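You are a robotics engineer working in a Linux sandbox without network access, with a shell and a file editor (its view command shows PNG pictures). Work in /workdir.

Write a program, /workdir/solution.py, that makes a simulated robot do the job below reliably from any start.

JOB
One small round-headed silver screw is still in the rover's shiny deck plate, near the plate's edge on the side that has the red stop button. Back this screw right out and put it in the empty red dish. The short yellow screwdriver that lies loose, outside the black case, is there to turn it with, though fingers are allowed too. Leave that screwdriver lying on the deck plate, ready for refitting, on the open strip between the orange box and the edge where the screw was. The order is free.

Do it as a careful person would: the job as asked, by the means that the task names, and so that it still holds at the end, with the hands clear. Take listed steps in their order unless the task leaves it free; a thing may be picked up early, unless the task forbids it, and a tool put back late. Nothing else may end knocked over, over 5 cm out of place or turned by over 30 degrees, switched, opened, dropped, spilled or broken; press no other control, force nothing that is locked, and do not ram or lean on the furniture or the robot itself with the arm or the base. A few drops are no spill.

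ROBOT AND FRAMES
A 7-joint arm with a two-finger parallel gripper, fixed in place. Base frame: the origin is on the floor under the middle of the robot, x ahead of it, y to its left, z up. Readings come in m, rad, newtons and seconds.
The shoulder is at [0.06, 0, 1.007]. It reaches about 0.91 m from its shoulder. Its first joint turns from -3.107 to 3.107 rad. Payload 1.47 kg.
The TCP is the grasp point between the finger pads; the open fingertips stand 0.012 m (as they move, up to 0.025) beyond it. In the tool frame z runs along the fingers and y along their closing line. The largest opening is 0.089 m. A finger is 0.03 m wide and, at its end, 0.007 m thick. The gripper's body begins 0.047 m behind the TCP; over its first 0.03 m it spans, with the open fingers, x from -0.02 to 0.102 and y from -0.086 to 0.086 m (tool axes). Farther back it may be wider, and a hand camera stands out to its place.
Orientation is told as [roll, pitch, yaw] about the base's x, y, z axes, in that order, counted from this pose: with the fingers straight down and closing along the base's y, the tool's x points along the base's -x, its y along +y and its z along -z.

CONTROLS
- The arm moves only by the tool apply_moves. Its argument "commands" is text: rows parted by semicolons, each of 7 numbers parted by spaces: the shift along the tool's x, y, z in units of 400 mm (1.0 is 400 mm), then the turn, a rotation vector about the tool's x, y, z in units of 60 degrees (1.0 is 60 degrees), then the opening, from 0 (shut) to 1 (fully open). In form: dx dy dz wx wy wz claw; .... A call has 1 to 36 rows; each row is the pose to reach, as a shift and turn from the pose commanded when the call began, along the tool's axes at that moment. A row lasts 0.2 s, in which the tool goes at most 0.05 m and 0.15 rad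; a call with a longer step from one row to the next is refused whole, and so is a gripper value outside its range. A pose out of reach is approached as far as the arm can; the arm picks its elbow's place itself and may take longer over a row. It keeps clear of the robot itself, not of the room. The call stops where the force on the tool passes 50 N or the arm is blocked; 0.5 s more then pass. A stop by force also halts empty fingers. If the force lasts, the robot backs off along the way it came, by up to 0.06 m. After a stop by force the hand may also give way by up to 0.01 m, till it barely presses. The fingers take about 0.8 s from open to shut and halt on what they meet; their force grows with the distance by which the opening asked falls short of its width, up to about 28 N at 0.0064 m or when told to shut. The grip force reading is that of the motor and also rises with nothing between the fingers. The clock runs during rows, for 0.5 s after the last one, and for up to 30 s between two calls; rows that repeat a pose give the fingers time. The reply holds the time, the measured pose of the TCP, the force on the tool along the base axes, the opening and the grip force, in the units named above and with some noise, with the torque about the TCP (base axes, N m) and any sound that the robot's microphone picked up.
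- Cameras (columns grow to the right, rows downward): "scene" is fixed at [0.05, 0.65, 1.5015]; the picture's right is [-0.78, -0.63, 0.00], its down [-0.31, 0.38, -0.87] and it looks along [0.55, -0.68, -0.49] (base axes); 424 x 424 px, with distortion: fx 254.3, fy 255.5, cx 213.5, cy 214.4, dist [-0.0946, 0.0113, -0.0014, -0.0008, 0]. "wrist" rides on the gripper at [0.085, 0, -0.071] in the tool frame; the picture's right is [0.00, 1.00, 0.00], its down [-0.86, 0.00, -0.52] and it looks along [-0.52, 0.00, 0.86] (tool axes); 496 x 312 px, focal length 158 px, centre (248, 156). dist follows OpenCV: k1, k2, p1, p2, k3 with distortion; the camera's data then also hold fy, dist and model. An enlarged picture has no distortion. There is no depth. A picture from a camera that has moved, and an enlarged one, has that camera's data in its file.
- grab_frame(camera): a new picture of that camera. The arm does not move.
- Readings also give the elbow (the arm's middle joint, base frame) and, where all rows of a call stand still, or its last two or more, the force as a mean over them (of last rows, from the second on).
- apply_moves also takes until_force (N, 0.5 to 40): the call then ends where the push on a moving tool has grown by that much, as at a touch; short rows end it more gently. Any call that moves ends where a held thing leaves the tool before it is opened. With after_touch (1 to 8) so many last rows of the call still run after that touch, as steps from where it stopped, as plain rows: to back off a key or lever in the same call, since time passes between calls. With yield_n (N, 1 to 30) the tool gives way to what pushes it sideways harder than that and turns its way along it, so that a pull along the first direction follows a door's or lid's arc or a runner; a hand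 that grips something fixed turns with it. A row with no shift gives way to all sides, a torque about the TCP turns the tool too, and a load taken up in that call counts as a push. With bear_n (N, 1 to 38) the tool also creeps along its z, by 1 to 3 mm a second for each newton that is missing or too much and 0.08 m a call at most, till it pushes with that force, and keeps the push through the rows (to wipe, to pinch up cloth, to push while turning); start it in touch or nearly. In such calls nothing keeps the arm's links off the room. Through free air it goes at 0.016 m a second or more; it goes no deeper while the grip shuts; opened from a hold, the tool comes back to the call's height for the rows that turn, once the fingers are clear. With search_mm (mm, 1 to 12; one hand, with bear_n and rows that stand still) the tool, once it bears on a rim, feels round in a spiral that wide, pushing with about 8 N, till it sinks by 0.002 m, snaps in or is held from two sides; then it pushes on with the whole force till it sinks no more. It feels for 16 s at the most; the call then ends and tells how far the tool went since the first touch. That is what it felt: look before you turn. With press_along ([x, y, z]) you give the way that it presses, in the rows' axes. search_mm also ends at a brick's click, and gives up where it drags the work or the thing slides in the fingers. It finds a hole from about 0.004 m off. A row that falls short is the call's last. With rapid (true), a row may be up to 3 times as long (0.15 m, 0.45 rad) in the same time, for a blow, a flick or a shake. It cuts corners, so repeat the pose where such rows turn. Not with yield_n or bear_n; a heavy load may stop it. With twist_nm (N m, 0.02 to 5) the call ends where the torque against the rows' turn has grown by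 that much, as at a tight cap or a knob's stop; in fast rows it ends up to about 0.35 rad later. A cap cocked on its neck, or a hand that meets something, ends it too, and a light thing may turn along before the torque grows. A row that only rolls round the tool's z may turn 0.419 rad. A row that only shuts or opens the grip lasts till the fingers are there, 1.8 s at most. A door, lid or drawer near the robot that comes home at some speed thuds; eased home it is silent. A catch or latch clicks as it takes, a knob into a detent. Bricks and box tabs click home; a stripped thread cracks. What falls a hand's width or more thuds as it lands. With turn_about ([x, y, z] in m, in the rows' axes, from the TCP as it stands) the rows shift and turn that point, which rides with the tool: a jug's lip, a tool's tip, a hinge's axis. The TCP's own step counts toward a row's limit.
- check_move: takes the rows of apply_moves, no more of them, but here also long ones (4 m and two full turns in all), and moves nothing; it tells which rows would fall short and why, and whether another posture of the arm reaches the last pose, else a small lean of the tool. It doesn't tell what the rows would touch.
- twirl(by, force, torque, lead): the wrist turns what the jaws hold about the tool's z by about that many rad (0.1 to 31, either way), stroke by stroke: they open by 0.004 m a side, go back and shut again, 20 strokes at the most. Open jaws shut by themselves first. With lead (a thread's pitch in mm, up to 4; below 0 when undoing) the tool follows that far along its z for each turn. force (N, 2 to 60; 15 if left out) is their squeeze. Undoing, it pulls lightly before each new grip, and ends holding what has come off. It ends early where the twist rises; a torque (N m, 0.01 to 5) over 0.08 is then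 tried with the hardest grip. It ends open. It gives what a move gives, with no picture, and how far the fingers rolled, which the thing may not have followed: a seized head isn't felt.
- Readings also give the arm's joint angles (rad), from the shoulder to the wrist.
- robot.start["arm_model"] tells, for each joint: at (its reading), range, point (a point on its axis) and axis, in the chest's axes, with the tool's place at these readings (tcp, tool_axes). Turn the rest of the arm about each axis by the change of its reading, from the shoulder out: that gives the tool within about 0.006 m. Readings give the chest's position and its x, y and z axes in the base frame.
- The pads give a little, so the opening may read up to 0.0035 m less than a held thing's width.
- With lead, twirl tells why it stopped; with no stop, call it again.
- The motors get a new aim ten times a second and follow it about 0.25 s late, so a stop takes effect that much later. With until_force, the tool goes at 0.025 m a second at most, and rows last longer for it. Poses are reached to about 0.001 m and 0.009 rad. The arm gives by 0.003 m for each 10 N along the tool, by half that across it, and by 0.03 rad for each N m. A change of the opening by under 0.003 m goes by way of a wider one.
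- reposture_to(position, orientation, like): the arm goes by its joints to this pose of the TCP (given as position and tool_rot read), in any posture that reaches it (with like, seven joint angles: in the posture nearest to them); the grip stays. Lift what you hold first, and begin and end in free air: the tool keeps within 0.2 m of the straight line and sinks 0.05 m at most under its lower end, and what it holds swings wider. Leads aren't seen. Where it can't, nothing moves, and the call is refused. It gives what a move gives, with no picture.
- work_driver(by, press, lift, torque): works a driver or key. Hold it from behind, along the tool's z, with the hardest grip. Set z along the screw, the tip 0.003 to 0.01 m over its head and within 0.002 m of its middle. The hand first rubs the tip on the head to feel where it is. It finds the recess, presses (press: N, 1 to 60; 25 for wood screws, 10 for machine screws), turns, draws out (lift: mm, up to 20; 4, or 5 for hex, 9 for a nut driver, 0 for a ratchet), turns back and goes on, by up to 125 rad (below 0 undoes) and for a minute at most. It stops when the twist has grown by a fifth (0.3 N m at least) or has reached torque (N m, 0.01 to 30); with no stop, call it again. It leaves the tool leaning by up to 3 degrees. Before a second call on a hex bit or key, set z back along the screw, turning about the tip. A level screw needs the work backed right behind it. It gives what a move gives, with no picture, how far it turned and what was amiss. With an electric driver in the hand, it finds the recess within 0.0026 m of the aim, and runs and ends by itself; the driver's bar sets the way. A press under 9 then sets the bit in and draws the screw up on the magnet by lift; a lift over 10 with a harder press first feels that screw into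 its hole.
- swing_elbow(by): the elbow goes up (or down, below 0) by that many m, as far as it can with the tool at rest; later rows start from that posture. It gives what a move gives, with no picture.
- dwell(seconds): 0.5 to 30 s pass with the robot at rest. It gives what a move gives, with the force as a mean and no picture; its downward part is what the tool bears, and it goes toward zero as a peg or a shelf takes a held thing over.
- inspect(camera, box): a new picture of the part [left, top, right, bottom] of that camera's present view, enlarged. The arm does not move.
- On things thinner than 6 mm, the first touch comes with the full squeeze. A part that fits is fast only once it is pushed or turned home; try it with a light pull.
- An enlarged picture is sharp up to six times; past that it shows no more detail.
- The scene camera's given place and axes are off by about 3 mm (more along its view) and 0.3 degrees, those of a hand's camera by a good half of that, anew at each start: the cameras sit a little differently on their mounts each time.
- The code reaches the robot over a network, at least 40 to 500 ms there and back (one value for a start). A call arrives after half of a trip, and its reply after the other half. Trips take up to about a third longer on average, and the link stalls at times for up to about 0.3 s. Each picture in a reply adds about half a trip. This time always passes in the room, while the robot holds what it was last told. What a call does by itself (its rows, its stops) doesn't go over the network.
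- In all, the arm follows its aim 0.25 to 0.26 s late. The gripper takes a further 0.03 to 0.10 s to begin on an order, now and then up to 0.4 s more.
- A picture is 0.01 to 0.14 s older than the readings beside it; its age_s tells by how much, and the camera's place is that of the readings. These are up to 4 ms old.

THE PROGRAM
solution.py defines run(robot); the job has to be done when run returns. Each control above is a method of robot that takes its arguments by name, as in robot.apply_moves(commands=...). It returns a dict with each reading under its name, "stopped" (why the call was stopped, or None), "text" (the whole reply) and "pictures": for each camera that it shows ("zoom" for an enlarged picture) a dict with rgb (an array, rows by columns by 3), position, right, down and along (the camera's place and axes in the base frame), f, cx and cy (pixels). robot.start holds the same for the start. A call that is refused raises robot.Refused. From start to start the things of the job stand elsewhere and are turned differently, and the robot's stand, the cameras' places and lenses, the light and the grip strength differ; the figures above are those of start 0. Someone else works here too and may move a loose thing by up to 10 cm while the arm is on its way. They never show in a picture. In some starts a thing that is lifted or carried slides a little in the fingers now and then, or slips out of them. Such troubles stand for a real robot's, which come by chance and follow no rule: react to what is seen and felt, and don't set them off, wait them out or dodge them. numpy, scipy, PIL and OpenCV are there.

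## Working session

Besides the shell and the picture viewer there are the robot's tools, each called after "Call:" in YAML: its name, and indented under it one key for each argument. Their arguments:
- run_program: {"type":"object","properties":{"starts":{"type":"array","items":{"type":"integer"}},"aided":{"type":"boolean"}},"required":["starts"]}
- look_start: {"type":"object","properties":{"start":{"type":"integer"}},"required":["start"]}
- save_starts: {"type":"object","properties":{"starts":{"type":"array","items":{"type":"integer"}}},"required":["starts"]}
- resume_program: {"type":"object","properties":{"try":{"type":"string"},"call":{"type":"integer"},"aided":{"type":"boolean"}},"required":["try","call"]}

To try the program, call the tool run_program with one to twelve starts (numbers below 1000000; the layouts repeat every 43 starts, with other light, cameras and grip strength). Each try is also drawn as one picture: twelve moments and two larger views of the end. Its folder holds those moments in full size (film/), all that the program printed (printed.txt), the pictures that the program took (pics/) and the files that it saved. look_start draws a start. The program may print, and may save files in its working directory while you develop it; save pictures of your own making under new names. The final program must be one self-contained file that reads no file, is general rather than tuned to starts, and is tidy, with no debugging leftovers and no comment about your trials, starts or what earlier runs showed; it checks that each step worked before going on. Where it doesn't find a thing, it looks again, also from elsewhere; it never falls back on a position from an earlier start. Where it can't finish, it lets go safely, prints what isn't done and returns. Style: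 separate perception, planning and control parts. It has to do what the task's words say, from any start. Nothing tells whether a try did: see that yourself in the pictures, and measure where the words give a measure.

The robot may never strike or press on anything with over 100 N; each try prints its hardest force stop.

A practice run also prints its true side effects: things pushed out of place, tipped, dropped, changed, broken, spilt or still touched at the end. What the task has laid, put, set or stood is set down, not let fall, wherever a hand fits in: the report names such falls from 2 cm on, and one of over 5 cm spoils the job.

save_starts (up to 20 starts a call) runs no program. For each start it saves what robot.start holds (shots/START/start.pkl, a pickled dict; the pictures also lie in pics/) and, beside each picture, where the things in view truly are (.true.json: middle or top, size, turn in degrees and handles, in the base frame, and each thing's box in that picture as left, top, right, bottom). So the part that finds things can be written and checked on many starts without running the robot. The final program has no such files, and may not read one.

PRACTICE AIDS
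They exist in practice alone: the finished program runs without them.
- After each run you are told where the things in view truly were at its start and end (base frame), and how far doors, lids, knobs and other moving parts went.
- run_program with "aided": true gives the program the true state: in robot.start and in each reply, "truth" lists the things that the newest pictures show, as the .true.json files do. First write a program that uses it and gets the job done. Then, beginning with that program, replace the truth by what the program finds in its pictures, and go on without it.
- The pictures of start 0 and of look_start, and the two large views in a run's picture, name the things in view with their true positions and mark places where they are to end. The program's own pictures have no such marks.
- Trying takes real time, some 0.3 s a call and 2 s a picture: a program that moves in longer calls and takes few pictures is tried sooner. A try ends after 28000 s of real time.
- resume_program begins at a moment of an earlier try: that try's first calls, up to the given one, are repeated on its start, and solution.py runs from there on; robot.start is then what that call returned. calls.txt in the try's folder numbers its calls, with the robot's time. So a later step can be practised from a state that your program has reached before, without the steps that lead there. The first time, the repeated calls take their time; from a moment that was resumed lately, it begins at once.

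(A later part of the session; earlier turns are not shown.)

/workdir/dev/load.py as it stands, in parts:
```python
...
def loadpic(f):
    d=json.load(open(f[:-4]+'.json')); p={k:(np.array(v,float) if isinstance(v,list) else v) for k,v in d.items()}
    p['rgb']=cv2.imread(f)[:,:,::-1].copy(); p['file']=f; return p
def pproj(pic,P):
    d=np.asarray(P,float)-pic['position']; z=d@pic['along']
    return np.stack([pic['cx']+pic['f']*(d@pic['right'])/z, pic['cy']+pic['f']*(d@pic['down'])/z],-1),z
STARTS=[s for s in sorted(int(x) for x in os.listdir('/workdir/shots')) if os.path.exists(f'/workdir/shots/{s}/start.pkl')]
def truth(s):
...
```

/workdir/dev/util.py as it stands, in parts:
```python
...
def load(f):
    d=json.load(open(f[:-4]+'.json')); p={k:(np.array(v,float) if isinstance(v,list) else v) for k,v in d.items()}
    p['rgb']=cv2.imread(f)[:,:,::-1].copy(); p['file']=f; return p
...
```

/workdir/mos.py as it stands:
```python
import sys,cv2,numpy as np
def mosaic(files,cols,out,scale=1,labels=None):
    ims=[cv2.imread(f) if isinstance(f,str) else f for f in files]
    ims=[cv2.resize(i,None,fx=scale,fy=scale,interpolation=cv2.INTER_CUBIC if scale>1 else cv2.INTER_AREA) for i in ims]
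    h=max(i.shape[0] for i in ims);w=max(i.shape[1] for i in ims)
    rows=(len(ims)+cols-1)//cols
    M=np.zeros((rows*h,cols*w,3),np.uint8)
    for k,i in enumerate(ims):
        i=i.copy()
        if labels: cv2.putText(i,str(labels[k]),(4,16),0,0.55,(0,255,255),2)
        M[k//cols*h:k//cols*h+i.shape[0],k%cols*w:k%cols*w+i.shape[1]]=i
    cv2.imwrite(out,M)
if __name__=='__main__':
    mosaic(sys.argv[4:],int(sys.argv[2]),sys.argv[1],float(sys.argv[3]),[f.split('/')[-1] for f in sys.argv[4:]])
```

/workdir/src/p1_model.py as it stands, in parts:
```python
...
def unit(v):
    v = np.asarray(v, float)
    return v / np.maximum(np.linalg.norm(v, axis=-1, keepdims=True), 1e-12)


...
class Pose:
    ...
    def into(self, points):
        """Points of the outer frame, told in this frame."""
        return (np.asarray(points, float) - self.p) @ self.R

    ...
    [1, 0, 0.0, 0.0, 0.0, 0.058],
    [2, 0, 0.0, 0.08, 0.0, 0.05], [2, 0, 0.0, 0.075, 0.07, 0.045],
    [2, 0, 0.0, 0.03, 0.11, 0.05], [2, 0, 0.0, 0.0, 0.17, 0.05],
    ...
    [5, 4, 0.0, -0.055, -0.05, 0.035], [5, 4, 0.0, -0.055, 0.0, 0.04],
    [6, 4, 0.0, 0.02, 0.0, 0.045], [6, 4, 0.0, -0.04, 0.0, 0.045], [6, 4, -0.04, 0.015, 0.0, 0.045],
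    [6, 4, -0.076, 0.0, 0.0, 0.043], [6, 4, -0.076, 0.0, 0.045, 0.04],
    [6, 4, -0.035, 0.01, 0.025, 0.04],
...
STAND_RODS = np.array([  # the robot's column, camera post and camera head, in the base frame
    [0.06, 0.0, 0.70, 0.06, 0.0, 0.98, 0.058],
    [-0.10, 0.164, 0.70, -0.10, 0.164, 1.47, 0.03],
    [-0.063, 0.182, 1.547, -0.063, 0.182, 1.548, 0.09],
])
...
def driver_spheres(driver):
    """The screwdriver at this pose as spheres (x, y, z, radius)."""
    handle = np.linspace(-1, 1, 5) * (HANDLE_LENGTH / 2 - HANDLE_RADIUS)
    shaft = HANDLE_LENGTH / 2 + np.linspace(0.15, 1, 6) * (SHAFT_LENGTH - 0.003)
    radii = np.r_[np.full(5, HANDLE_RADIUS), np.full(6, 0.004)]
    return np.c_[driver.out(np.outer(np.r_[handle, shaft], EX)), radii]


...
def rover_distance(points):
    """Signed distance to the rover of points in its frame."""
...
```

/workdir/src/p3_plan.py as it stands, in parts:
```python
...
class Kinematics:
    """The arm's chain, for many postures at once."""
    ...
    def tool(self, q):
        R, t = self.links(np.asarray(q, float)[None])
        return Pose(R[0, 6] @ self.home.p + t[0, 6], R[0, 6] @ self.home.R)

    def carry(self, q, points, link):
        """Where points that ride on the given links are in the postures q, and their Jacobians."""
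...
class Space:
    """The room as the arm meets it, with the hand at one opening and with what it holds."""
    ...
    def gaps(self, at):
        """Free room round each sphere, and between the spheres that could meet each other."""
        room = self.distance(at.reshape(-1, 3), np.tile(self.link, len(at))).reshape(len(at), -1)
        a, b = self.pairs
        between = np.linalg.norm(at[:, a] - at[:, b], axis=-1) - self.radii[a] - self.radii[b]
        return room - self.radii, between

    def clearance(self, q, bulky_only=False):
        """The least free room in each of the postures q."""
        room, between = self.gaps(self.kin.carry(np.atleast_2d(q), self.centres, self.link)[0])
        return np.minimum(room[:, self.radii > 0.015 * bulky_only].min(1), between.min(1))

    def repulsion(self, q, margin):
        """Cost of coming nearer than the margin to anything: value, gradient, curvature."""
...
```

View /workdir/tmp/a.png

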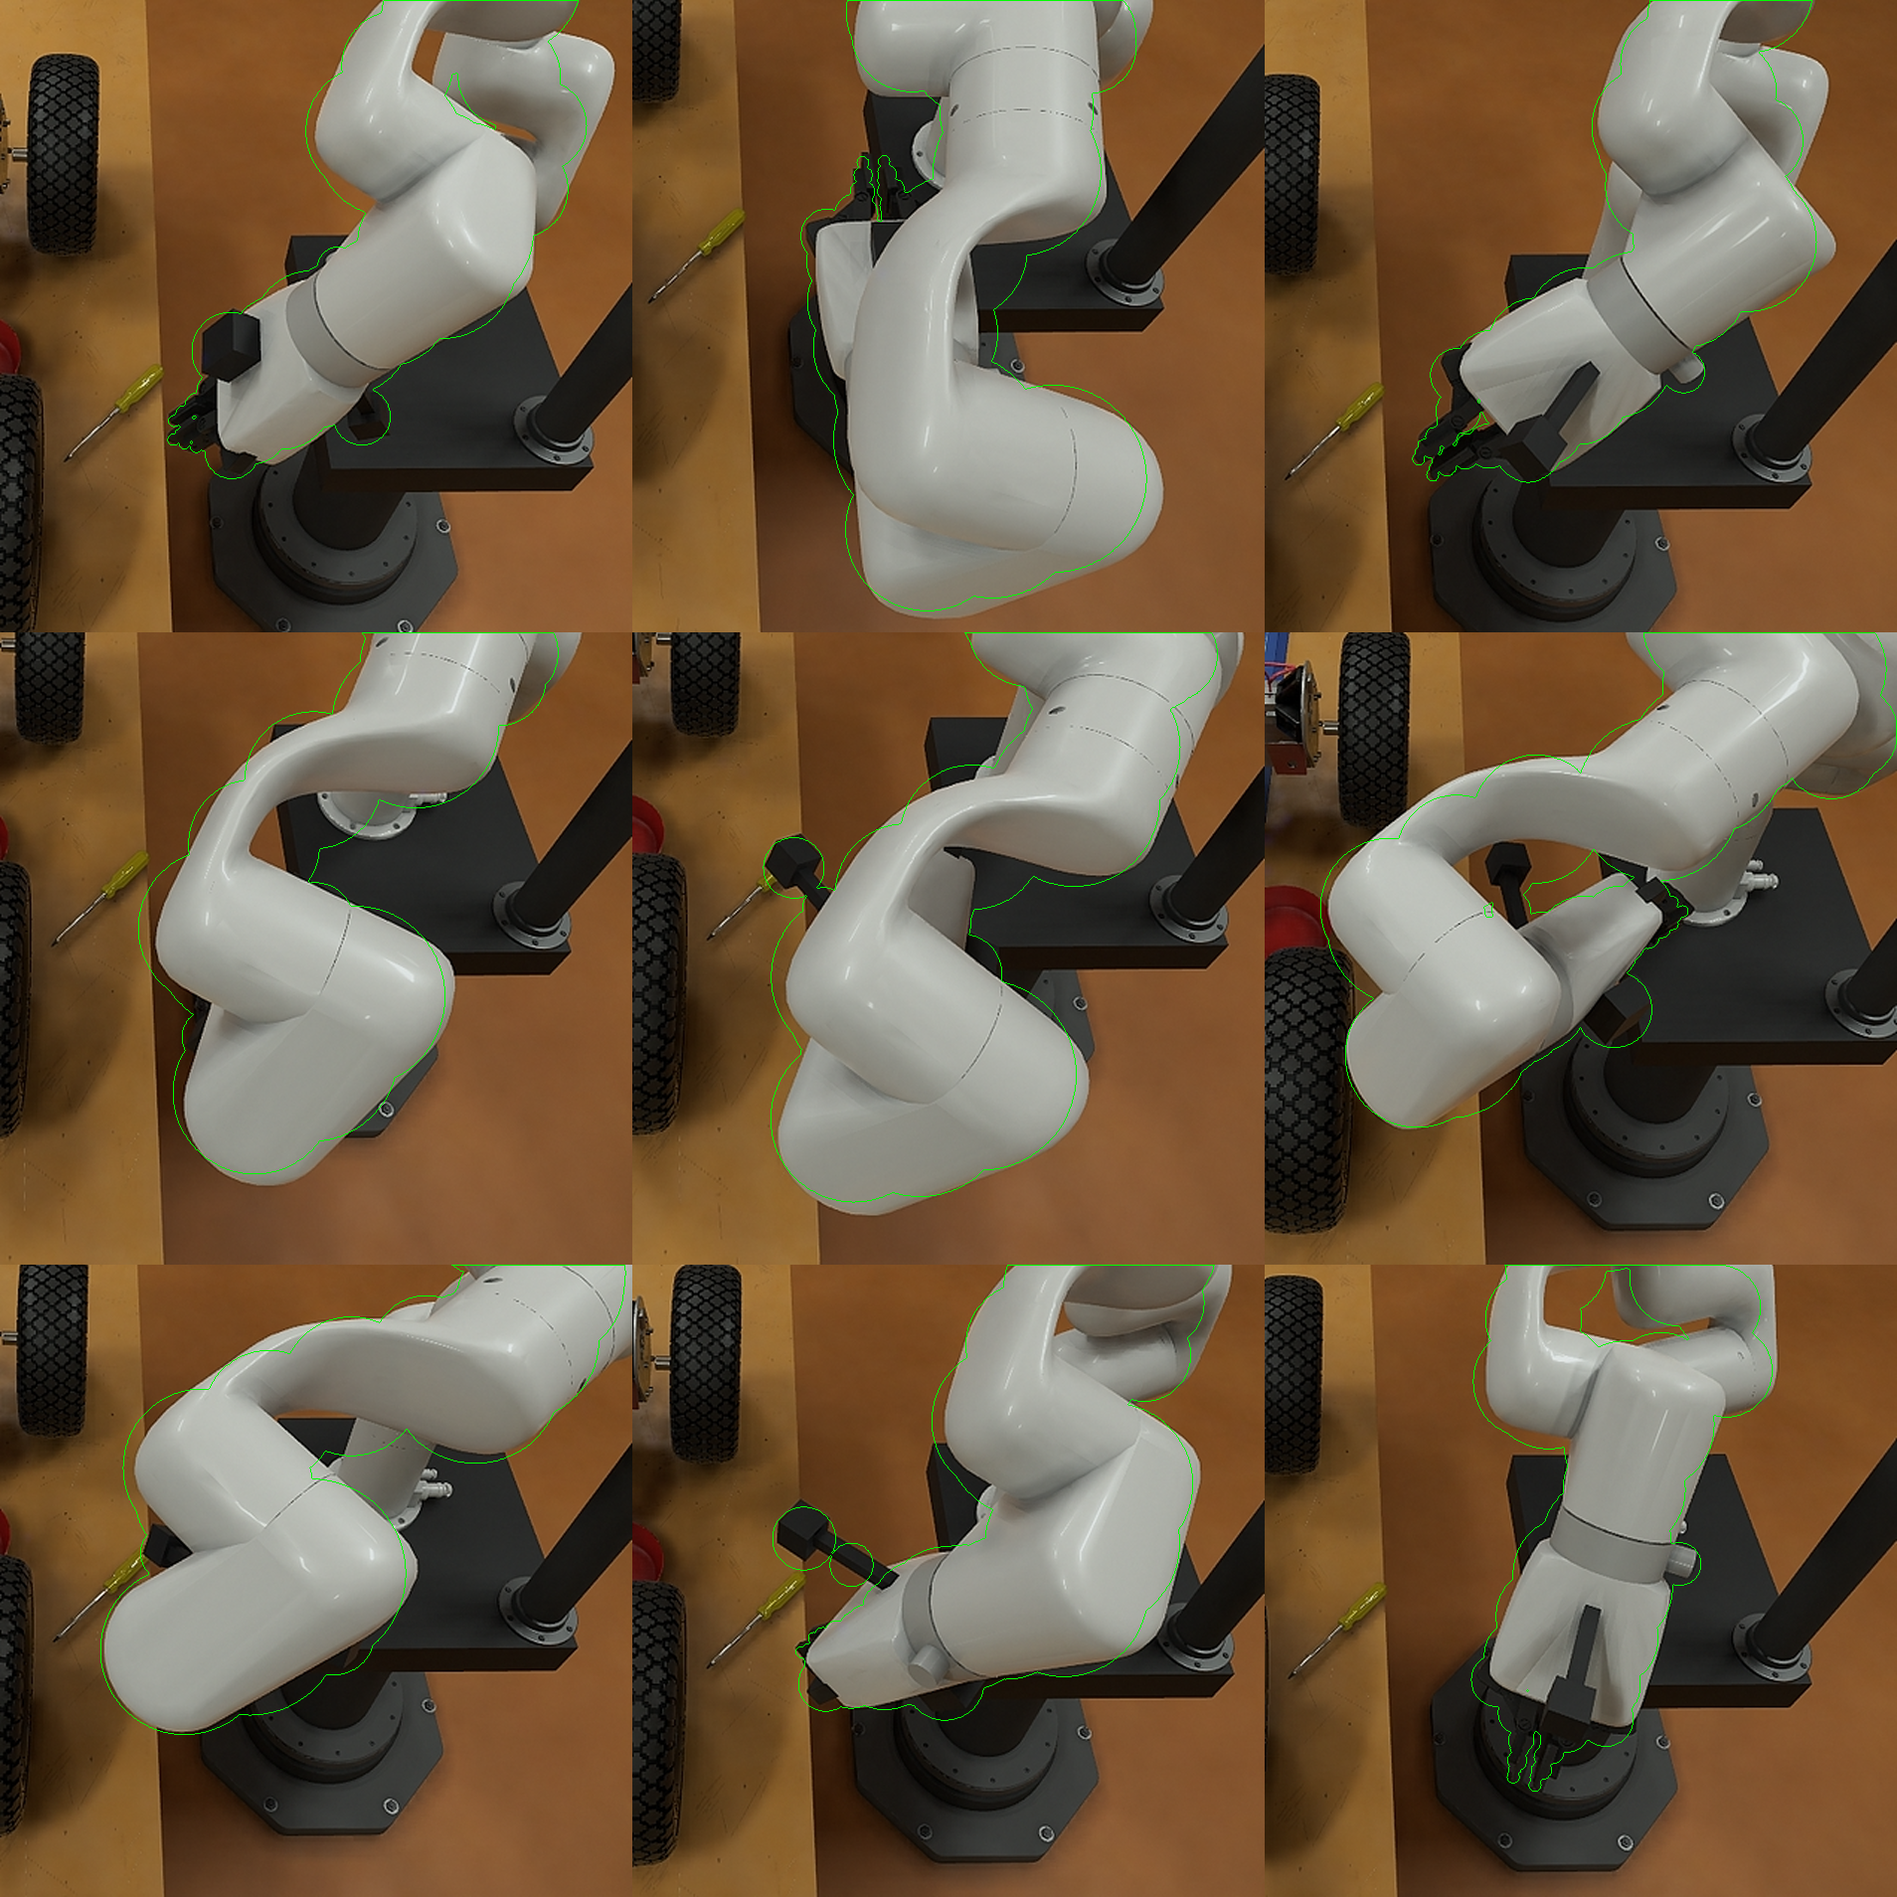

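```bash
cd /workdir; python3 - <<'E'
s=open('src/p1_model.py').read()
s=s.replace("[2, 0, 0.0, 0.08, 0.0, 0.05]","[2, 0, 0.0, 0.09, 0.0, 0.053]").replace("[6, 4, 0.0, 0.02, 0.0, 0.045]","[6, 4, 0.0, 0.027, 0.0, 0.047]").replace("[6, 4, -0.076, 0.0, 0.0, 0.043]","[6, 4, -0.076, 0.0, -0.003, 0.045]")
open('src/p1_model.py','w').write(s)
E
cat > tmp/t.py <<'E'
exec(open('dev/load.py').read())
ims=[]
for s in (0,2,3,6,7,11,14,18):
    st,rov,dish,drv=truth(s); kin=Kinematics(st); pic=st['pictures']['scene']
    K=np.array([[pic['f'],0,pic['cx']],[0,pic['fy'],pic['cy']],[0,0,1]]); K2=K.copy(); K2[1,1]=pic['f']
    im=cv2.undistort(pic['rgb'][:,:,::-1].copy(),K,pic['dist'],None,K2)
    sp=Space(kin,rov,0.089); at,_=kin.carry(np.array([st['joint angles']]),sp.centres,sp.link)
    C=list(at[0]); Rr=list(sp.radii)
    for r in STAND_RODS:
        for t in np.linspace(0,1,30): C.append(r[:3]+t*(r[3:6]-r[:3])); Rr.append(r[6])
    im=cv2.resize(im,None,fx=1.15,fy=1.15,interpolation=cv2.INTER_CUBIC); m=np.zeros(im.shape[:2],np.uint8)
    dirs=unit(np.random.default_rng(0).normal(size=(300,3)))
    for c,rr in zip(C,Rr):
        uv,z=pproj(pic,c+rr*dirs)
        if z.min()>0.05: cv2.fillConvexPoly(m,cv2.convexHull((uv*1.15).astype(np.int32)),1)
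    cv2.drawContours(im,cv2.findContours(m,cv2.RETR_LIST,cv2.CHAIN_APPROX_NONE)[0],-1,(0,255,0),1)
    ims.append(im)
mosaic(ims,4,'tmp/a.png')
def render(pic,rov,S=2):
    H,W=pic['rgb'].shape[:2]; u,v=np.meshgrid(np.arange(0,W,2.0),np.arange(0,H,2.0))
    d=unit(((u-pic['cx'])/pic['f'])[...,None]*pic['right']+((v-pic['cy'])/pic['f'])[...,None]*pic['down']+pic['along']).reshape(-1,3)
    t=np.zeros(len(d)); act=np.arange(len(d))
    for i in range(50):
        s=rover_distance(rov.into(pic['position']+d[act]*t[act,None])); t[act]+=s; act=act[(s>3e-4)&(t[act]<1.5)]
    t=np.minimum(t,1.5).reshape(u.shape); t=cv2.resize(t,None,fx=2*S,fy=2*S,interpolation=cv2.INTER_NEAREST)
    e=(np.abs(np.diff(t,axis=0,prepend=t[:1]))>0.03)|(np.abs(np.diff(t,axis=1,prepend=t[:,:1]))>0.03)
    im=cv2.resize((255*(pic['rgb'][:,:,::-1]/255.)**0.7).astype(np.uint8),None,fx=S,fy=S,interpolation=cv2.INTER_CUBIC); im[e[:im.shape[0],:im.shape[1]]]=(0,255,0); return im
st,rov,dish,drv=truth(11)
fs=sorted(glob.glob('runs/008_start11/pics/*_wrist.png')); P=[loadpic(f) for f in fs]
for i,p in enumerate(P): print(i,rov.into(p['position']))
low=[p for p in P if p['position'][2]<1.02]
mosaic([render(p,rov) for p in low[::max(1,len(low)//6)][:6]],2,'tmp/b.png')
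E
python3 tmp/t.py
```

```text
0 [ 0.1281 -0.4418  0.3287]
1 [ 0.1294 -0.2002  0.3033]
2 [ 0.0695 -0.2001  0.299 ]
3 [ 0.0093 -0.2008  0.295 ]
4 [-0.0504 -0.2     0.2911]
5 [-0.1107 -0.1997  0.2863]
6 [-0.1703 -0.1999  0.2826]
7 [-0.2304 -0.2     0.2781]
8 [-0.2897 -0.1999  0.2743]
9 [-0.2841 -0.1418  0.1867]
10 [-0.2241 -0.1425  0.191 ]
11 [-0.1642 -0.142   0.1954]
12 [-0.1046 -0.1424  0.1992]
13 [-0.0443 -0.1427  0.2037]
14 [ 0.0152 -0.1425  0.2081]
15 [ 0.0753 -0.1427  0.2127]
16 [ 0.0812 -0.2164  0.1254]
17 [ 0.0213 -0.2154  0.1209]
18 [-0.0388 -0.2159  0.1168]
19 [-0.0982 -0.2155  0.1126]
20 [-0.1584 -0.216   0.1084]
21 [-0.2185 -0.2161  0.1045]
22 [-0.0667 -0.2055  0.1058]
23 [-0.0639 -0.2079  0.0462]
24 [-0.0908 -0.2196  0.0043]
25 [-0.0609 -0.2196  0.0064]
26 [-0.0306 -0.219   0.0084]
27 [-0.0247 -0.2319 -0.084 ]
28 [-0.0856 -0.2319 -0.0884]
29 [-0.082  -0.2221 -0.1211]
30 [-0.052  -0.2228 -0.1194]
31 [-0.0225 -0.2228 -0.1168]
32 [-0.0198 -0.2073 -0.159 ]
33 [-0.0495 -0.207  -0.161 ]
34 [-0.0795 -0.2073 -0.163 ]
35 [-0.0648 -0.1751 -0.1636]
36 [-0.0348 -0.1753 -0.1616]
37 [-0.0486 -0.1774 -0.1722]
38 [-0.0256 -0.1771 -0.1706]
39 [-0.0483 -0.1478 -0.1737]
40 [-0.0676 -0.1373 -0.1754]
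41 [-0.0495 -0.2075 -0.1615]
```

View /workdir/tmp/a.png

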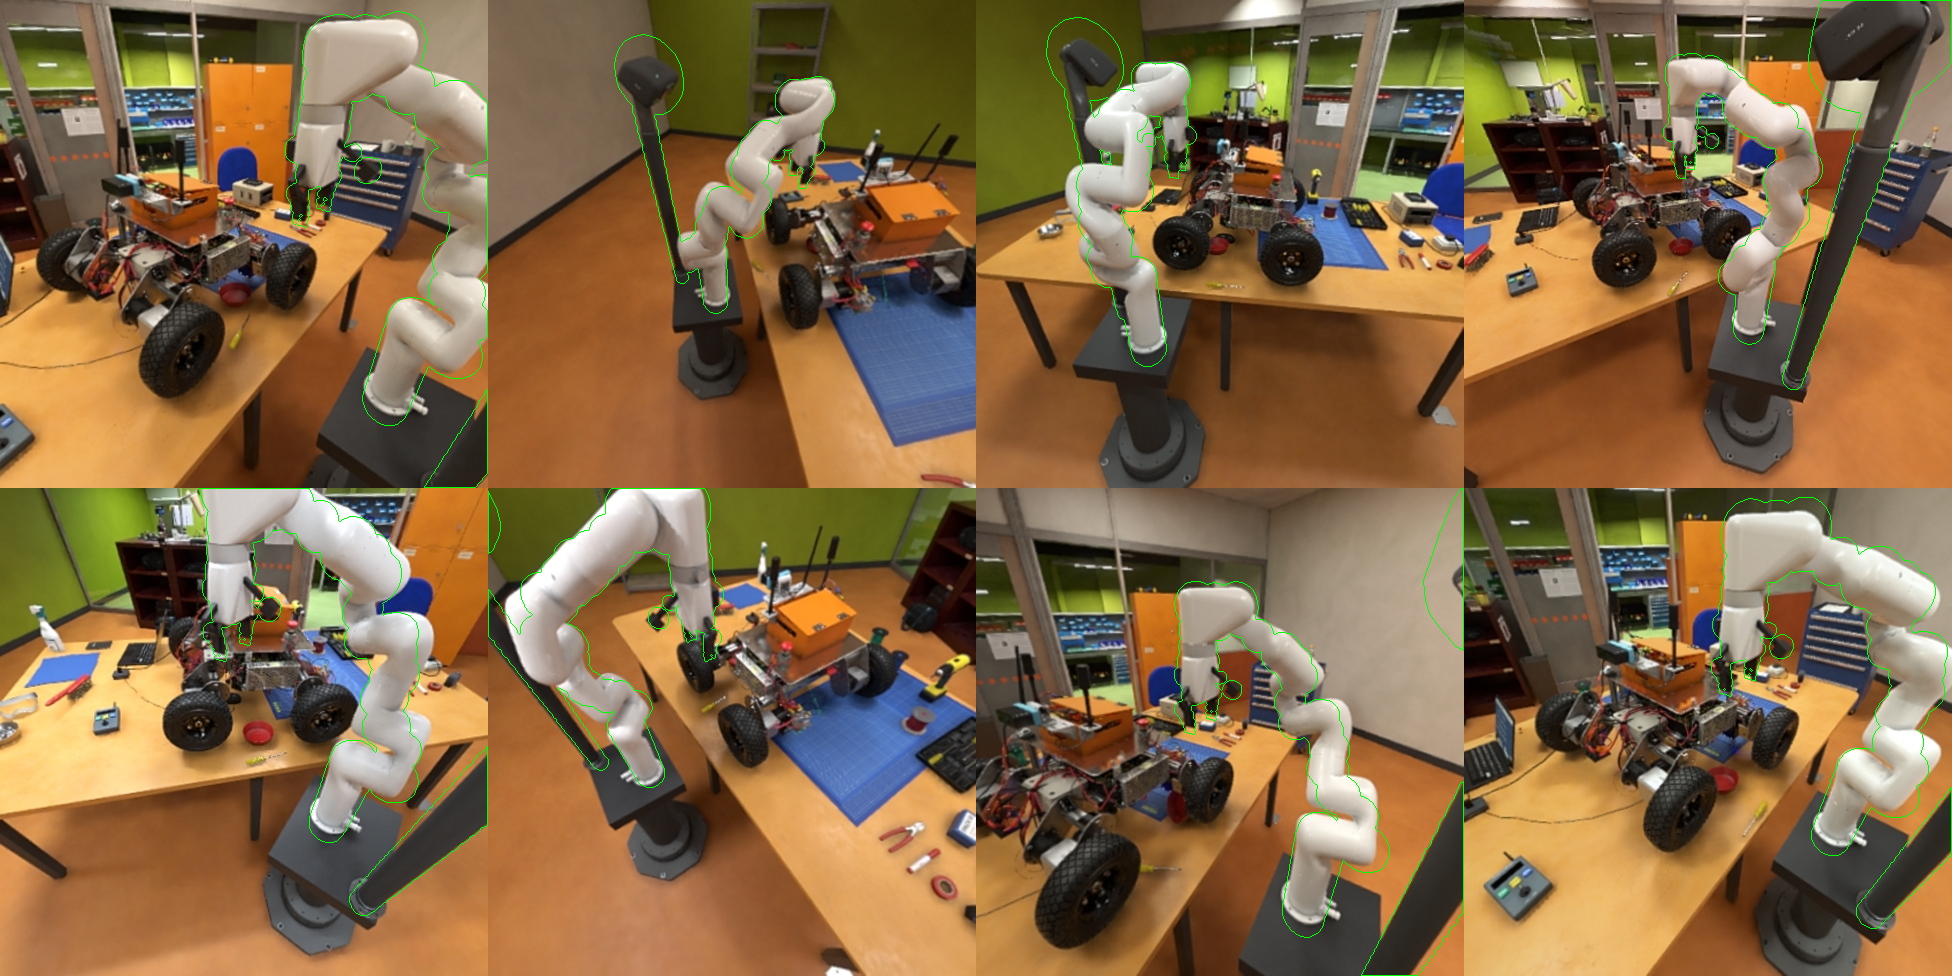

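View /workdir/tmp/b.png

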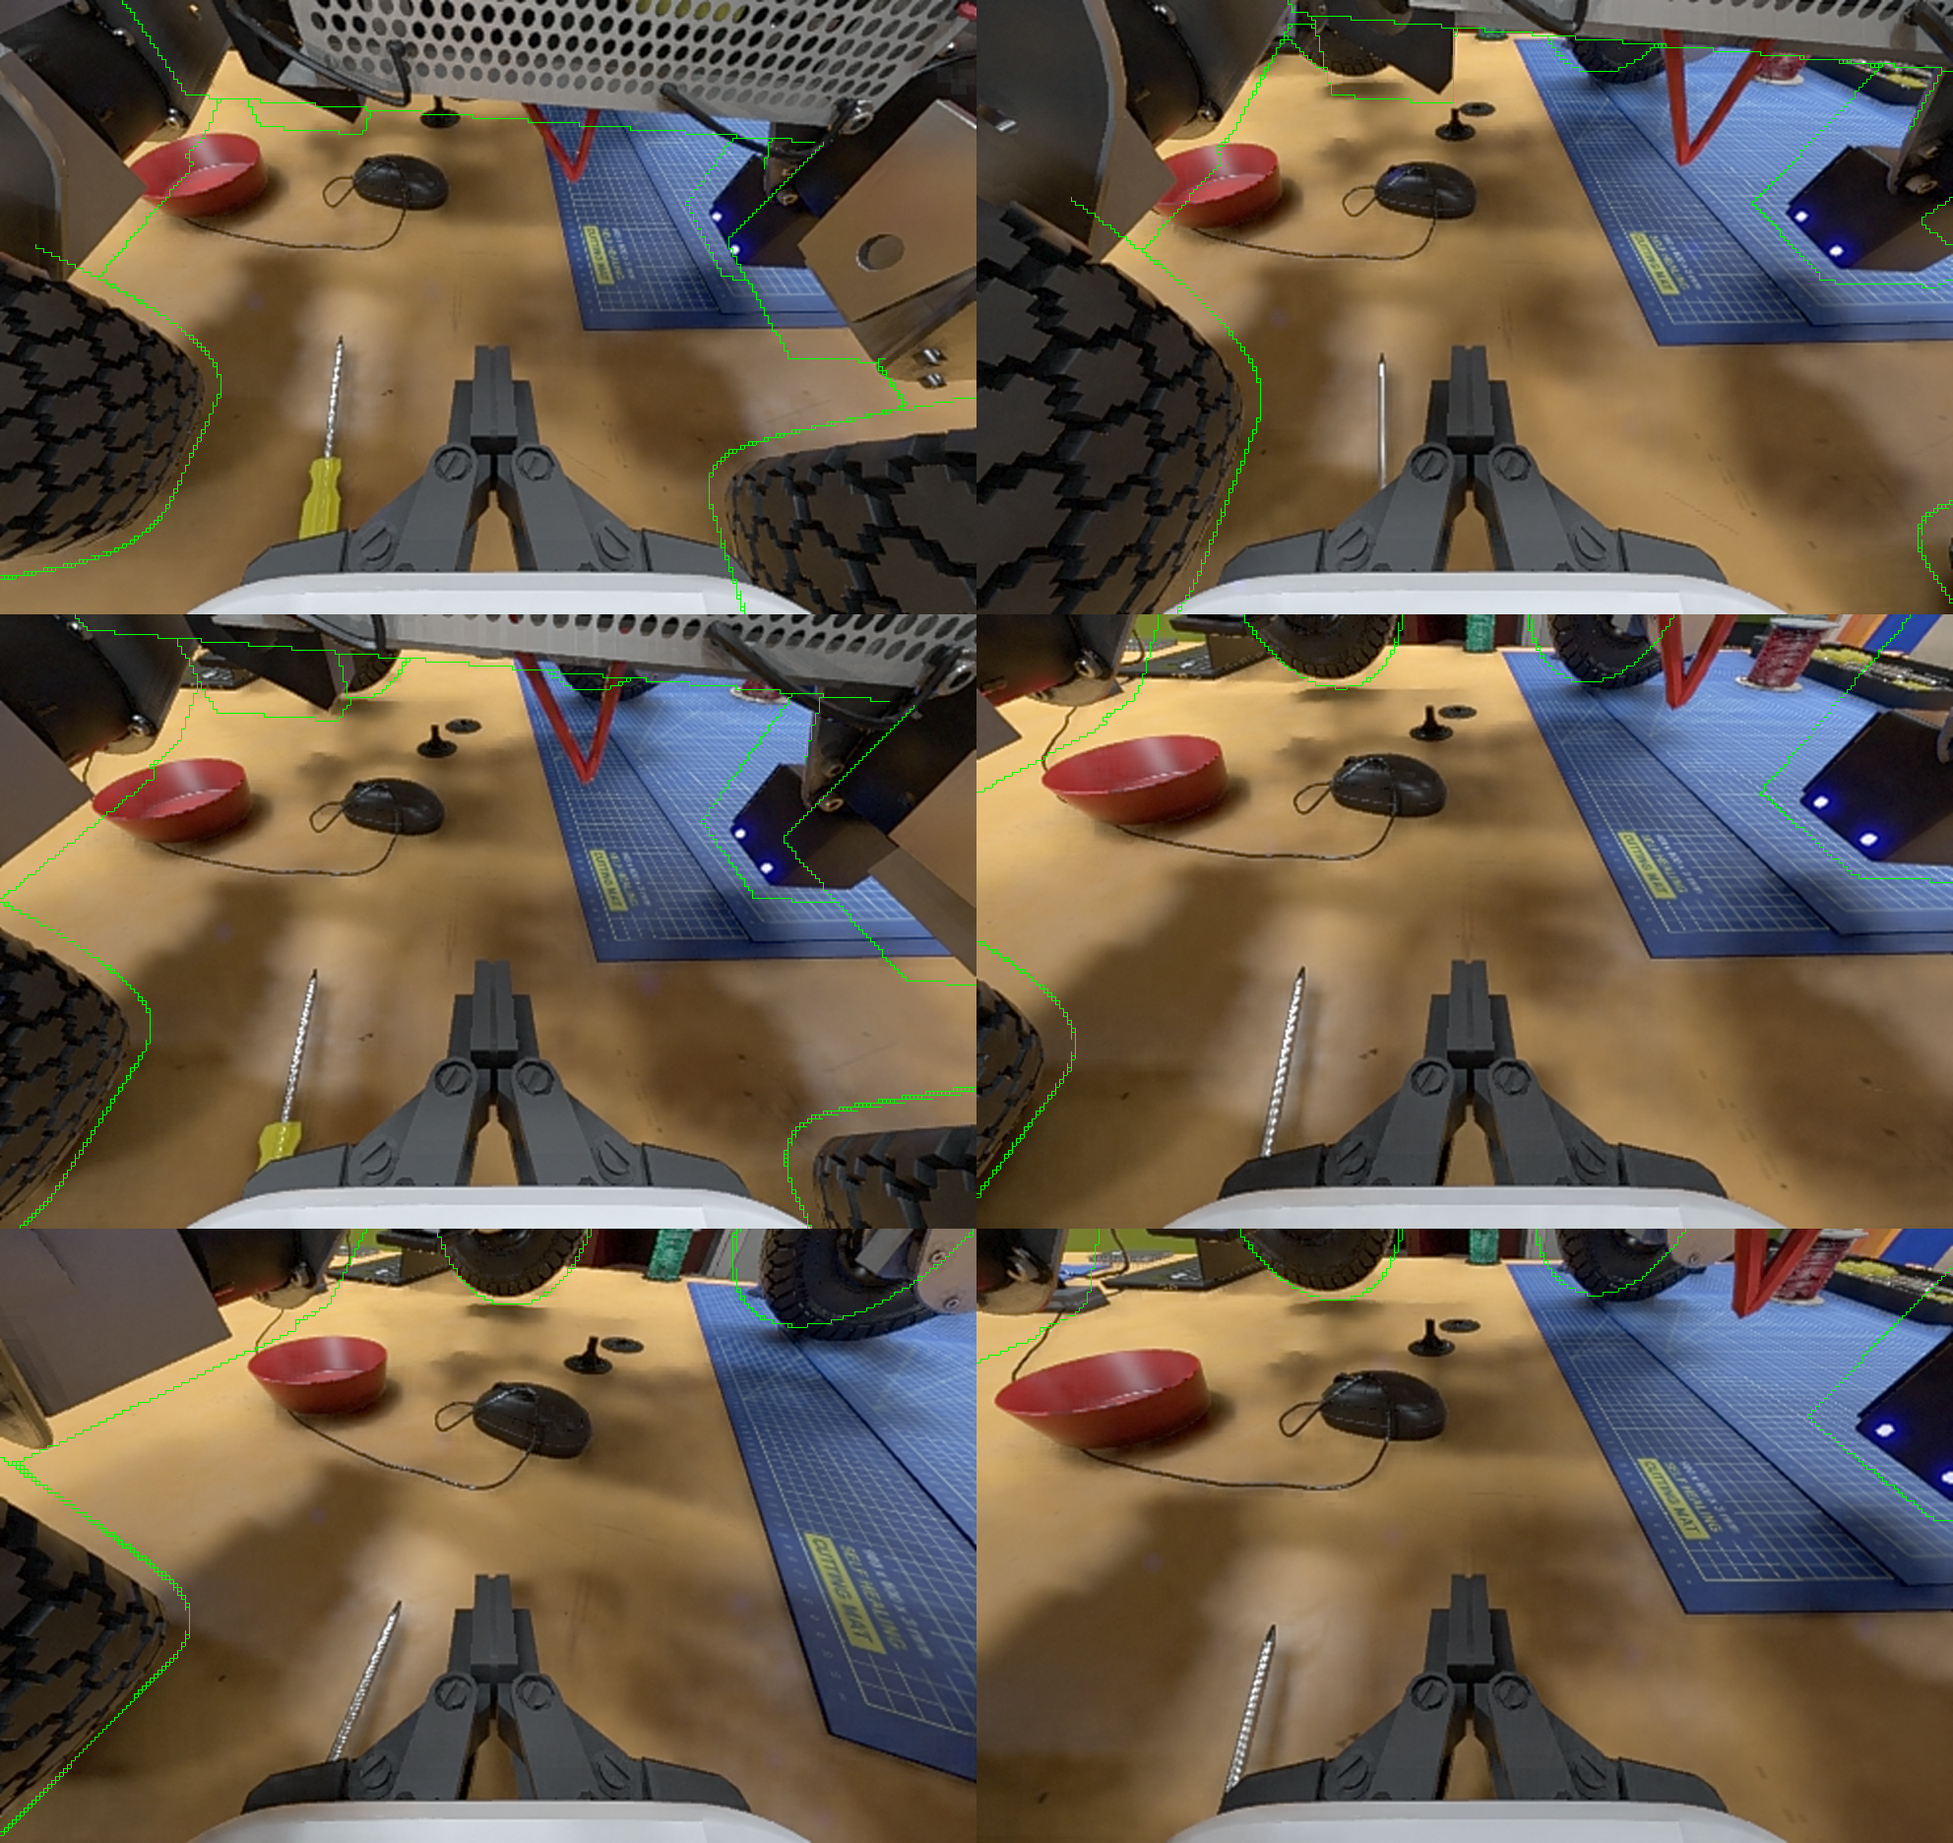

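```bash
cd /workdir; cat >> src/p3_plan.py <<'E'

    def near_limits(self, q):
        """Cost of coming near the ends of the joints' ranges: value, gradient, curvature."""
        low, high = self.kin.limits.T
        over = 0.06 * (np.maximum(q - high + 0.35, 0) + np.minimum(q - low - 0.35, 0))
        return (over ** 2).sum(1), 0.06 * over, 0.06 ** 2 * (over != 0)[:, :, None] * np.eye(7)

    def within_limits(self, q):
        return np.clip(q, self.kin.limits[:, 0] + 0.08, self.kin.limits[:, 1] - 0.08)

    def margins(self, bulky, slim):
        return np.where(self.radii > 0.012, bulky, slim)


@dataclass
class Aims:
    """Points of the tool frame that should be at given places, for each of several variants."""
    points: np.ndarray    # variant, aim, xyz
    targets: np.ndarray   # variant, aim, xyz
    weights: np.ndarray   # aim, xyz

    @classmethod
    def of(cls, *variants):
        """Each variant is a list of (tool point, target, weight)."""
        return cls(np.array([[aim[0] for aim in v] for v in variants], float),
                   np.array([[aim[1] for aim in v] for v in variants], float),
                   np.array([np.ones(3) * aim[2] for aim in variants[0]]))

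    @classmethod
    def poses(cls, *poses):
        corners = 0.1 * np.r_[np.zeros((1, 3)), np.eye(3)]
        return cls.of(*[[(c, pose.out(c), 6.0) for c in corners] for pose in poses])


@dataclass
class Posture:
    q: np.ndarray
    variant: int
    cost: float


def likely_postures(kin, toward, count, rng):
    """Random postures that reach toward a place, to start a search from."""
    bearing = np.arctan2(*(toward - kin.points[0])[1::-1])
    return np.c_[bearing + rng.normal(0, 0.6, count), rng.uniform(-0.6, 1.6, count),
                 rng.normal(0, 0.9, count), rng.uniform(0.5, 2.8, count), rng.uniform(-3, 3, count),
                 rng.uniform(-1.6, 2.6, count), rng.uniform(-3, 3, count)]


def find_postures(space, aims, now, margin, seeds=160, stay=0.004):
    """Postures that meet the aims and keep the margin as well as they can, the best first.

    Damped Gauss-Newton from many seeds; the worse ones are dropped on the way. With no seeds,
    each variant is searched from the present posture alone.
    """
    kin, variants = space.kin, len(aims.points)
    points = kin.home.out(aims.points)
    on_hand = np.full(points.shape[1], 6)
    q = np.r_[np.tile(now, (variants, 1)),
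              likely_postures(kin, aims.targets[0, 0], seeds, np.random.default_rng(0))]
    q, variant = space.within_limits(q), np.arange(len(q)) % variants

    def weigh(q, variant, with_room):
        at, jacobian = kin.carry(q, points[variant], on_hand)
        miss = ((at - aims.targets[variant]) * aims.weights).reshape(len(q), -1)
        J = jacobian(np.arange(len(q))[:, None], np.arange(len(on_hand))[None])
        J = (J.swapaxes(2, 3) * aims.weights[..., None]).reshape(len(q), -1, 7)
        terms = [((miss ** 2).sum(1), (miss[:, None] @ J)[:, 0], J.swapaxes(1, 2) @ J),
                 (stay ** 2 * ((q - now) ** 2).sum(1), stay ** 2 * (q - now), stay ** 2 * np.eye(7)),
                 space.near_limits(q)]
        if with_room:
            terms.append(space.repulsion(q, margin))
        return [sum(part) for part in zip(*terms)]

    for rounds, with_room, share in ((20, False, 1.0), (8, True, 0.5), (12, True, 0.5), (30, True, 1.0)):
        damping, state = np.full(len(q), 0.02), weigh(q, variant, with_room)
        for _ in range(rounds):
            step = -np.linalg.solve(state[2] + damping[:, None, None] * np.eye(7), state[1][..., None])[..., 0]
            trial = space.within_limits(q + step / np.maximum(1, np.abs(step).max(1, keepdims=True) / 0.5))
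            tried = weigh(trial, variant, with_room)
            better = tried[0] < state[0]
            for kept, new in zip([q, *state], [trial, *tried]):
                kept[better] = new[better]
            damping = np.maximum(damping * np.where(better, 0.35, 5.0), 1e-6)
        best = np.argsort(state[0])[:max(int(len(q) * share), 24 if seeds else variants)]
        q, variant, cost = q[best], variant[best], state[0][best]
    found = []
    for posture in map(Posture, q, variant, cost):
        if all(f.variant != posture.variant or np.abs(f.q - posture.q).max() > 0.3 for f in found):
            found.append(posture)
    return found


def between(a, b, step=0.015):
    """Closely spaced postures on the straight way from a to b."""
    return np.linspace(a, b, 2 + int(np.abs(b - a).max() / step))


def free_room(space, postures):
    """The least free room of each sphere (and pair of spheres) over the postures."""
    return np.concatenate(space.gaps(space.kin.carry(postures, space.centres, space.link)[0]), axis=1).min(0)


def relax_path(space, corners, count=36):
    """A smooth path that starts out through the corners and is pushed away from the obstacles."""
    run = np.r_[0, np.cumsum(np.linalg.norm(np.diff(corners, axis=0), axis=1) + 1e-6)]
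    path = np.stack([np.interp(np.linspace(0, run[-1], count), run, c) for c in corners.T], axis=1)
    inner, taut = count - 2, 0.03
    bend = np.kron(taut * (2 * np.eye(inner) - np.eye(inner, k=1) - np.eye(inner, k=-1)), np.eye(7))

    def weigh(path):
        cost, grad, curve = map(sum, zip(space.repulsion(path[1:-1], 0.045), space.near_limits(path[1:-1])))
        blocks = (np.eye(inner)[:, None, :, None] * curve[:, :, None, :]).reshape(bend.shape)
        return (cost.sum() + taut * (np.diff(path, axis=0) ** 2).sum(),
                (grad - taut * np.diff(path, 2, axis=0)).ravel(), blocks + bend)

    damping, state = 0.01, weigh(path)
    for _ in range(40):
        trial = path.copy()
        trial[1:-1] -= np.linalg.solve(state[2] + damping * np.eye(len(bend)), state[1]).reshape(-1, 7)
        trial[1:-1] = space.within_limits(trial[1:-1])
        tried = weigh(trial)
        damping *= 0.4 if tried[0] < state[0] else 5.0
        if tried[0] < state[0]:
            settled, path, state = tried[0] > 0.999 * state[0], trial, tried
            if settled:
                break
    return path


def shorten(space, path):
    """The few postures of a path between which the arm may go straight and keep nearly its room."""
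    stops, here = [], 0
    while here < len(path) - 1:
        ahead = here + 1
        for far in range(len(path) - 1, here + 1, -1):
            if np.abs(path[far] - path[here]).max() > 1.3:
                continue
            way = between(path[here], path[far], 0.03)
            heights = space.kin.carry(way, space.kin.home.p[None], np.array([6]))[0][:, 0, 2]
            wanted = np.minimum(free_room(space, path[here:far + 1]) - 0.002, 0.028)
            if heights.min() > min(heights[0], heights[-1]) - 0.03 and (free_room(space, way) >= wanted).all():
                ahead = far
                break
        stops.append(path[ahead])
        here = ahead
    return stops


def plan_path(space, now, goal, detours=8):
    """Postures to go through from now to the goal, or None if no clear way is found."""
    needed = np.minimum(free_room(space, np.array([now, goal])) - 0.003, 0.014)
    if np.abs(goal - now).max() < 1.3:
        wanted = np.minimum(free_room(space, np.array([now, goal])) - 0.001, 0.028)
        if (free_room(space, between(now, goal)) >= wanted).all():
            return [goal]
    rng = np.random.default_rng(0)
    vias = space.within_limits(rng.uniform(0.2, 0.8, (300, 1)) * (goal - now) + now + rng.normal(0, 0.5, (300, 7)))
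    vias = vias[space.clearance(vias) > 0.04]
    crowding = [space.repulsion(np.r_[np.linspace(now, v, 8), np.linspace(v, goal, 8)], 0.03)[0].sum()
                for v in vias[:60]]
    for via in [(now + goal) / 2, *vias[np.argsort(crowding)[:detours].astype(int)]]:
        path = relax_path(space, np.array([now, via, goal]))
        way = np.concatenate([between(a, b) for a, b in zip(path, path[1:])])
        if (free_room(space, way) >= needed).all():
            return shorten(space, path)
    return None
E
cat > tmp/t.py <<'E'
exec(open('dev/load.py').read())
def screw_spheres(): return np.array([[0,0,0.022,0.0045],[0,0,0.030,0.003],[0,0,0.038,0.003]])
for s in STARTS:
    st,rov,dish,drv=truth(s); kin=Kinematics(st); now=np.array(st['joint angles'])
    sp=Space(kin,rov,0.018,dish=dish,loose=driver_spheres(drv),held=screw_spheres())
    tip=[0,0,0.0405]; T=dish.out([0,0,0.016])
    aims=Aims.of([(tip,T,[0.5,0.5,1.0]),([0,0,-0.1],T+[0,0,0.14],0.08)])
    t=time.time(); F=find_postures(sp,aims,now,sp.margins(0.025,0.008)); t1=time.time()-t
    f=F[0]; P=kin.tool(f.q)
    t=time.time(); path=plan_path(sp,now,f.q)
    print(s,'dish',rov.into(dish.p)[:2],'tip',dish.into(P.out(tip)),'pitch %.0f'%np.degrees(np.arcsin(-P.R[2,2])),'camup %.2f'%P.R[2,0],'clear',sp.clearance(f.q),sp.clearance(f.q,True),'cost %.5f'%f.cost,f.q.round(2),'t %.1f %.1f'%(t1,time.time()-t),None if path is None else len(path),flush=True)
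E
OMP_NUM_THREADS=1 python3 tmp/t.py
```

```text
0 dish [ 0.0867 -0.0796] tip [-0.0138  0.0037  0.0269] pitch 42 camup -0.68 clear [0.0045] [0.0148] cost 0.00056 [ 1.21  0.87 -1.01  2.35  0.47 -0.14 -1.99] t 1.5 3.7 None
1 dish [-0.037  -0.1406] tip [-0.0002 -0.001   0.017 ] pitch 69 camup -0.18 clear [0.0123] [0.0235] cost 0.00010 [ 1.96 -1.01 -1.66  2.38 -1.64  1.05 -2.71] t 1.3 1.0 3
2 dish [-0.1635  0.0004] tip [-0.0234 -0.0329  0.0219] pitch 31 camup 0.45 clear [-0.0015] [0.0176] cost 0.00125 [ 0.89  0.43 -0.61  2.36  2.71  0.69 -1.66] t 2.0 4.2 None
3 dish [-0.1407 -0.0286] tip [ 0.0289 -0.0276  0.0177] pitch 39 camup 0.26 clear [-0.0014] [0.0216] cost 0.00094 [ 1.17  0.5  -0.14  2.07  1.63  0.77 -1.15] t 2.0 3.0 None
4 dish [ 0.0389 -0.0626] tip [-0.0165 -0.0007  0.0281] pitch 42 camup -0.64 clear [0.0024] [0.015] cost 0.00064 [ 1.35  0.73 -0.93  2.51  0.47 -0.35 -1.99] t 1.4 4.3 None
5 dish [-0.035  -0.1416] tip [-0.0015 -0.0004  0.0163] pitch 67 camup -0.32 clear [0.0116] [0.0239] cost 0.00014 [ 0.93  0.38 -0.6   2.33  0.14  0.14 -2.17] t 1.3 0.9 3
6 dish [ 0.0309 -0.0981] tip [-0.0054  0.0072  0.023 ] pitch 49 camup -0.65 clear [0.0127] [0.0205] cost 0.00034 [-0.62  0.43  0.23  2.44  1.04 -0.6   2.71] t 1.4 1.4 4
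7 dish [-0.0362 -0.1993] tip [-0.0005 -0.0002  0.0162] pitch 82 camup 0.06 clear [0.0117] [0.0248] cost 0.00005 [ 1.39 -0.96 -1.63  2.31 -1.2   1.25 -2.51] t 1.1 0.9 3
8 dish [-0.038  -0.1476] tip [-0.0013 -0.0008  0.0159] pitch 70 camup -0.27 clear [0.0113] [0.0243] cost 0.00010 [ 0.56  0.29 -0.35  2.38  0.04  0.15 -2.22] t 1.2 0.8 3
9 dish [ 0.0484 -0.2134] tip [-0.0009  0.0007  0.0162] pitch 71 camup -0.30 clear [0.0115] [0.0246] cost 0.00008 [ 1.25  0.34 -0.77  2.29 -0.18  0.59 -1.95] t 1.3 0.7 2
10 dish [-0.2256 -0.0728] tip [-0.0333  0.0332  0.0336] pitch 22 camup 0.82 clear [0.0013] [0.0227] cost 0.00131 [-1.37 -1.68  1.7   0.72  0.42  1.81  2.35] t 1.7 3.5 None
11 dish [-0.3258  0.0793] tip [-0.0289  0.0371  0.0306] pitch 62 camup 0.44 clear [0.0028] [0.0155] cost 0.00121 [ 0.66  1.26  0.1   0.59 -0.58  1.11  1.63] t 1.5 1.2 4
12 dish [ 0.1544 -0.2591] tip [-0.0464  0.0362  0.0158] pitch 32 camup -0.63 clear [0.001] [0.0241] cost 0.00124 [ 0.93  0.22 -0.23  2.53 -1.14  1.08 -1.19] t 1.7 1.0 2
14 dish [ 0.1228 -0.156 ] tip [-0.0128  0.0192  0.0297] pitch 43 camup -0.48 clear [-0.0015] [0.0182] cost 0.00080 [ 1.26  0.57 -1.1   2.23 -0.53  0.67 -0.32] t 2.0 4.9 None
15 dish [ 0.0387 -0.1799] tip [-0.0003 -0.0005  0.0161] pitch 64 camup 0.44 clear [0.0114] [0.0248] cost 0.00010 [-0.2   0.26  0.54  2.31 -0.85  0.83  2.16] t 1.8 1.6 3
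16 dish [-0.0113 -0.2196] tip [-0.0002  0.0006  0.0161] pitch 83 camup 0.04 clear [0.0116] [0.025] cost 0.00004 [-1.49  0.15  0.08  2.35 -0.12  0.73  1.41] t 1.7 1.3 2
17 dish [ 0.0586 -0.2076] tip [-0.0004  0.0012  0.0161] pitch 66 camup -0.38 clear [0.0113] [0.0244] cost 0.00009 [ 0.73  0.25 -0.42  2.29 -0.37  0.84 -1.17] t 1.9 1.1 2
18 dish [-0.0251 -0.1696] tip [-0.0014  0.0002  0.0159] pitch 81 camup -0.07 clear [0.0114] [0.0247] cost 0.00008 [ 0.8  -0.   -0.61  2.65 -0.01  0.34 -2.02] t 1.8 1.4 3
19 dish [ 0.0007 -0.2196] tip [-0.0003  0.0006  0.0161] pitch 81 camup 0.04 clear [0.0115] [0.025] cost 0.00004 [-1.45  0.2   0.15  2.29 -0.16  0.79  1.36] t 1.6 1.4 2
```

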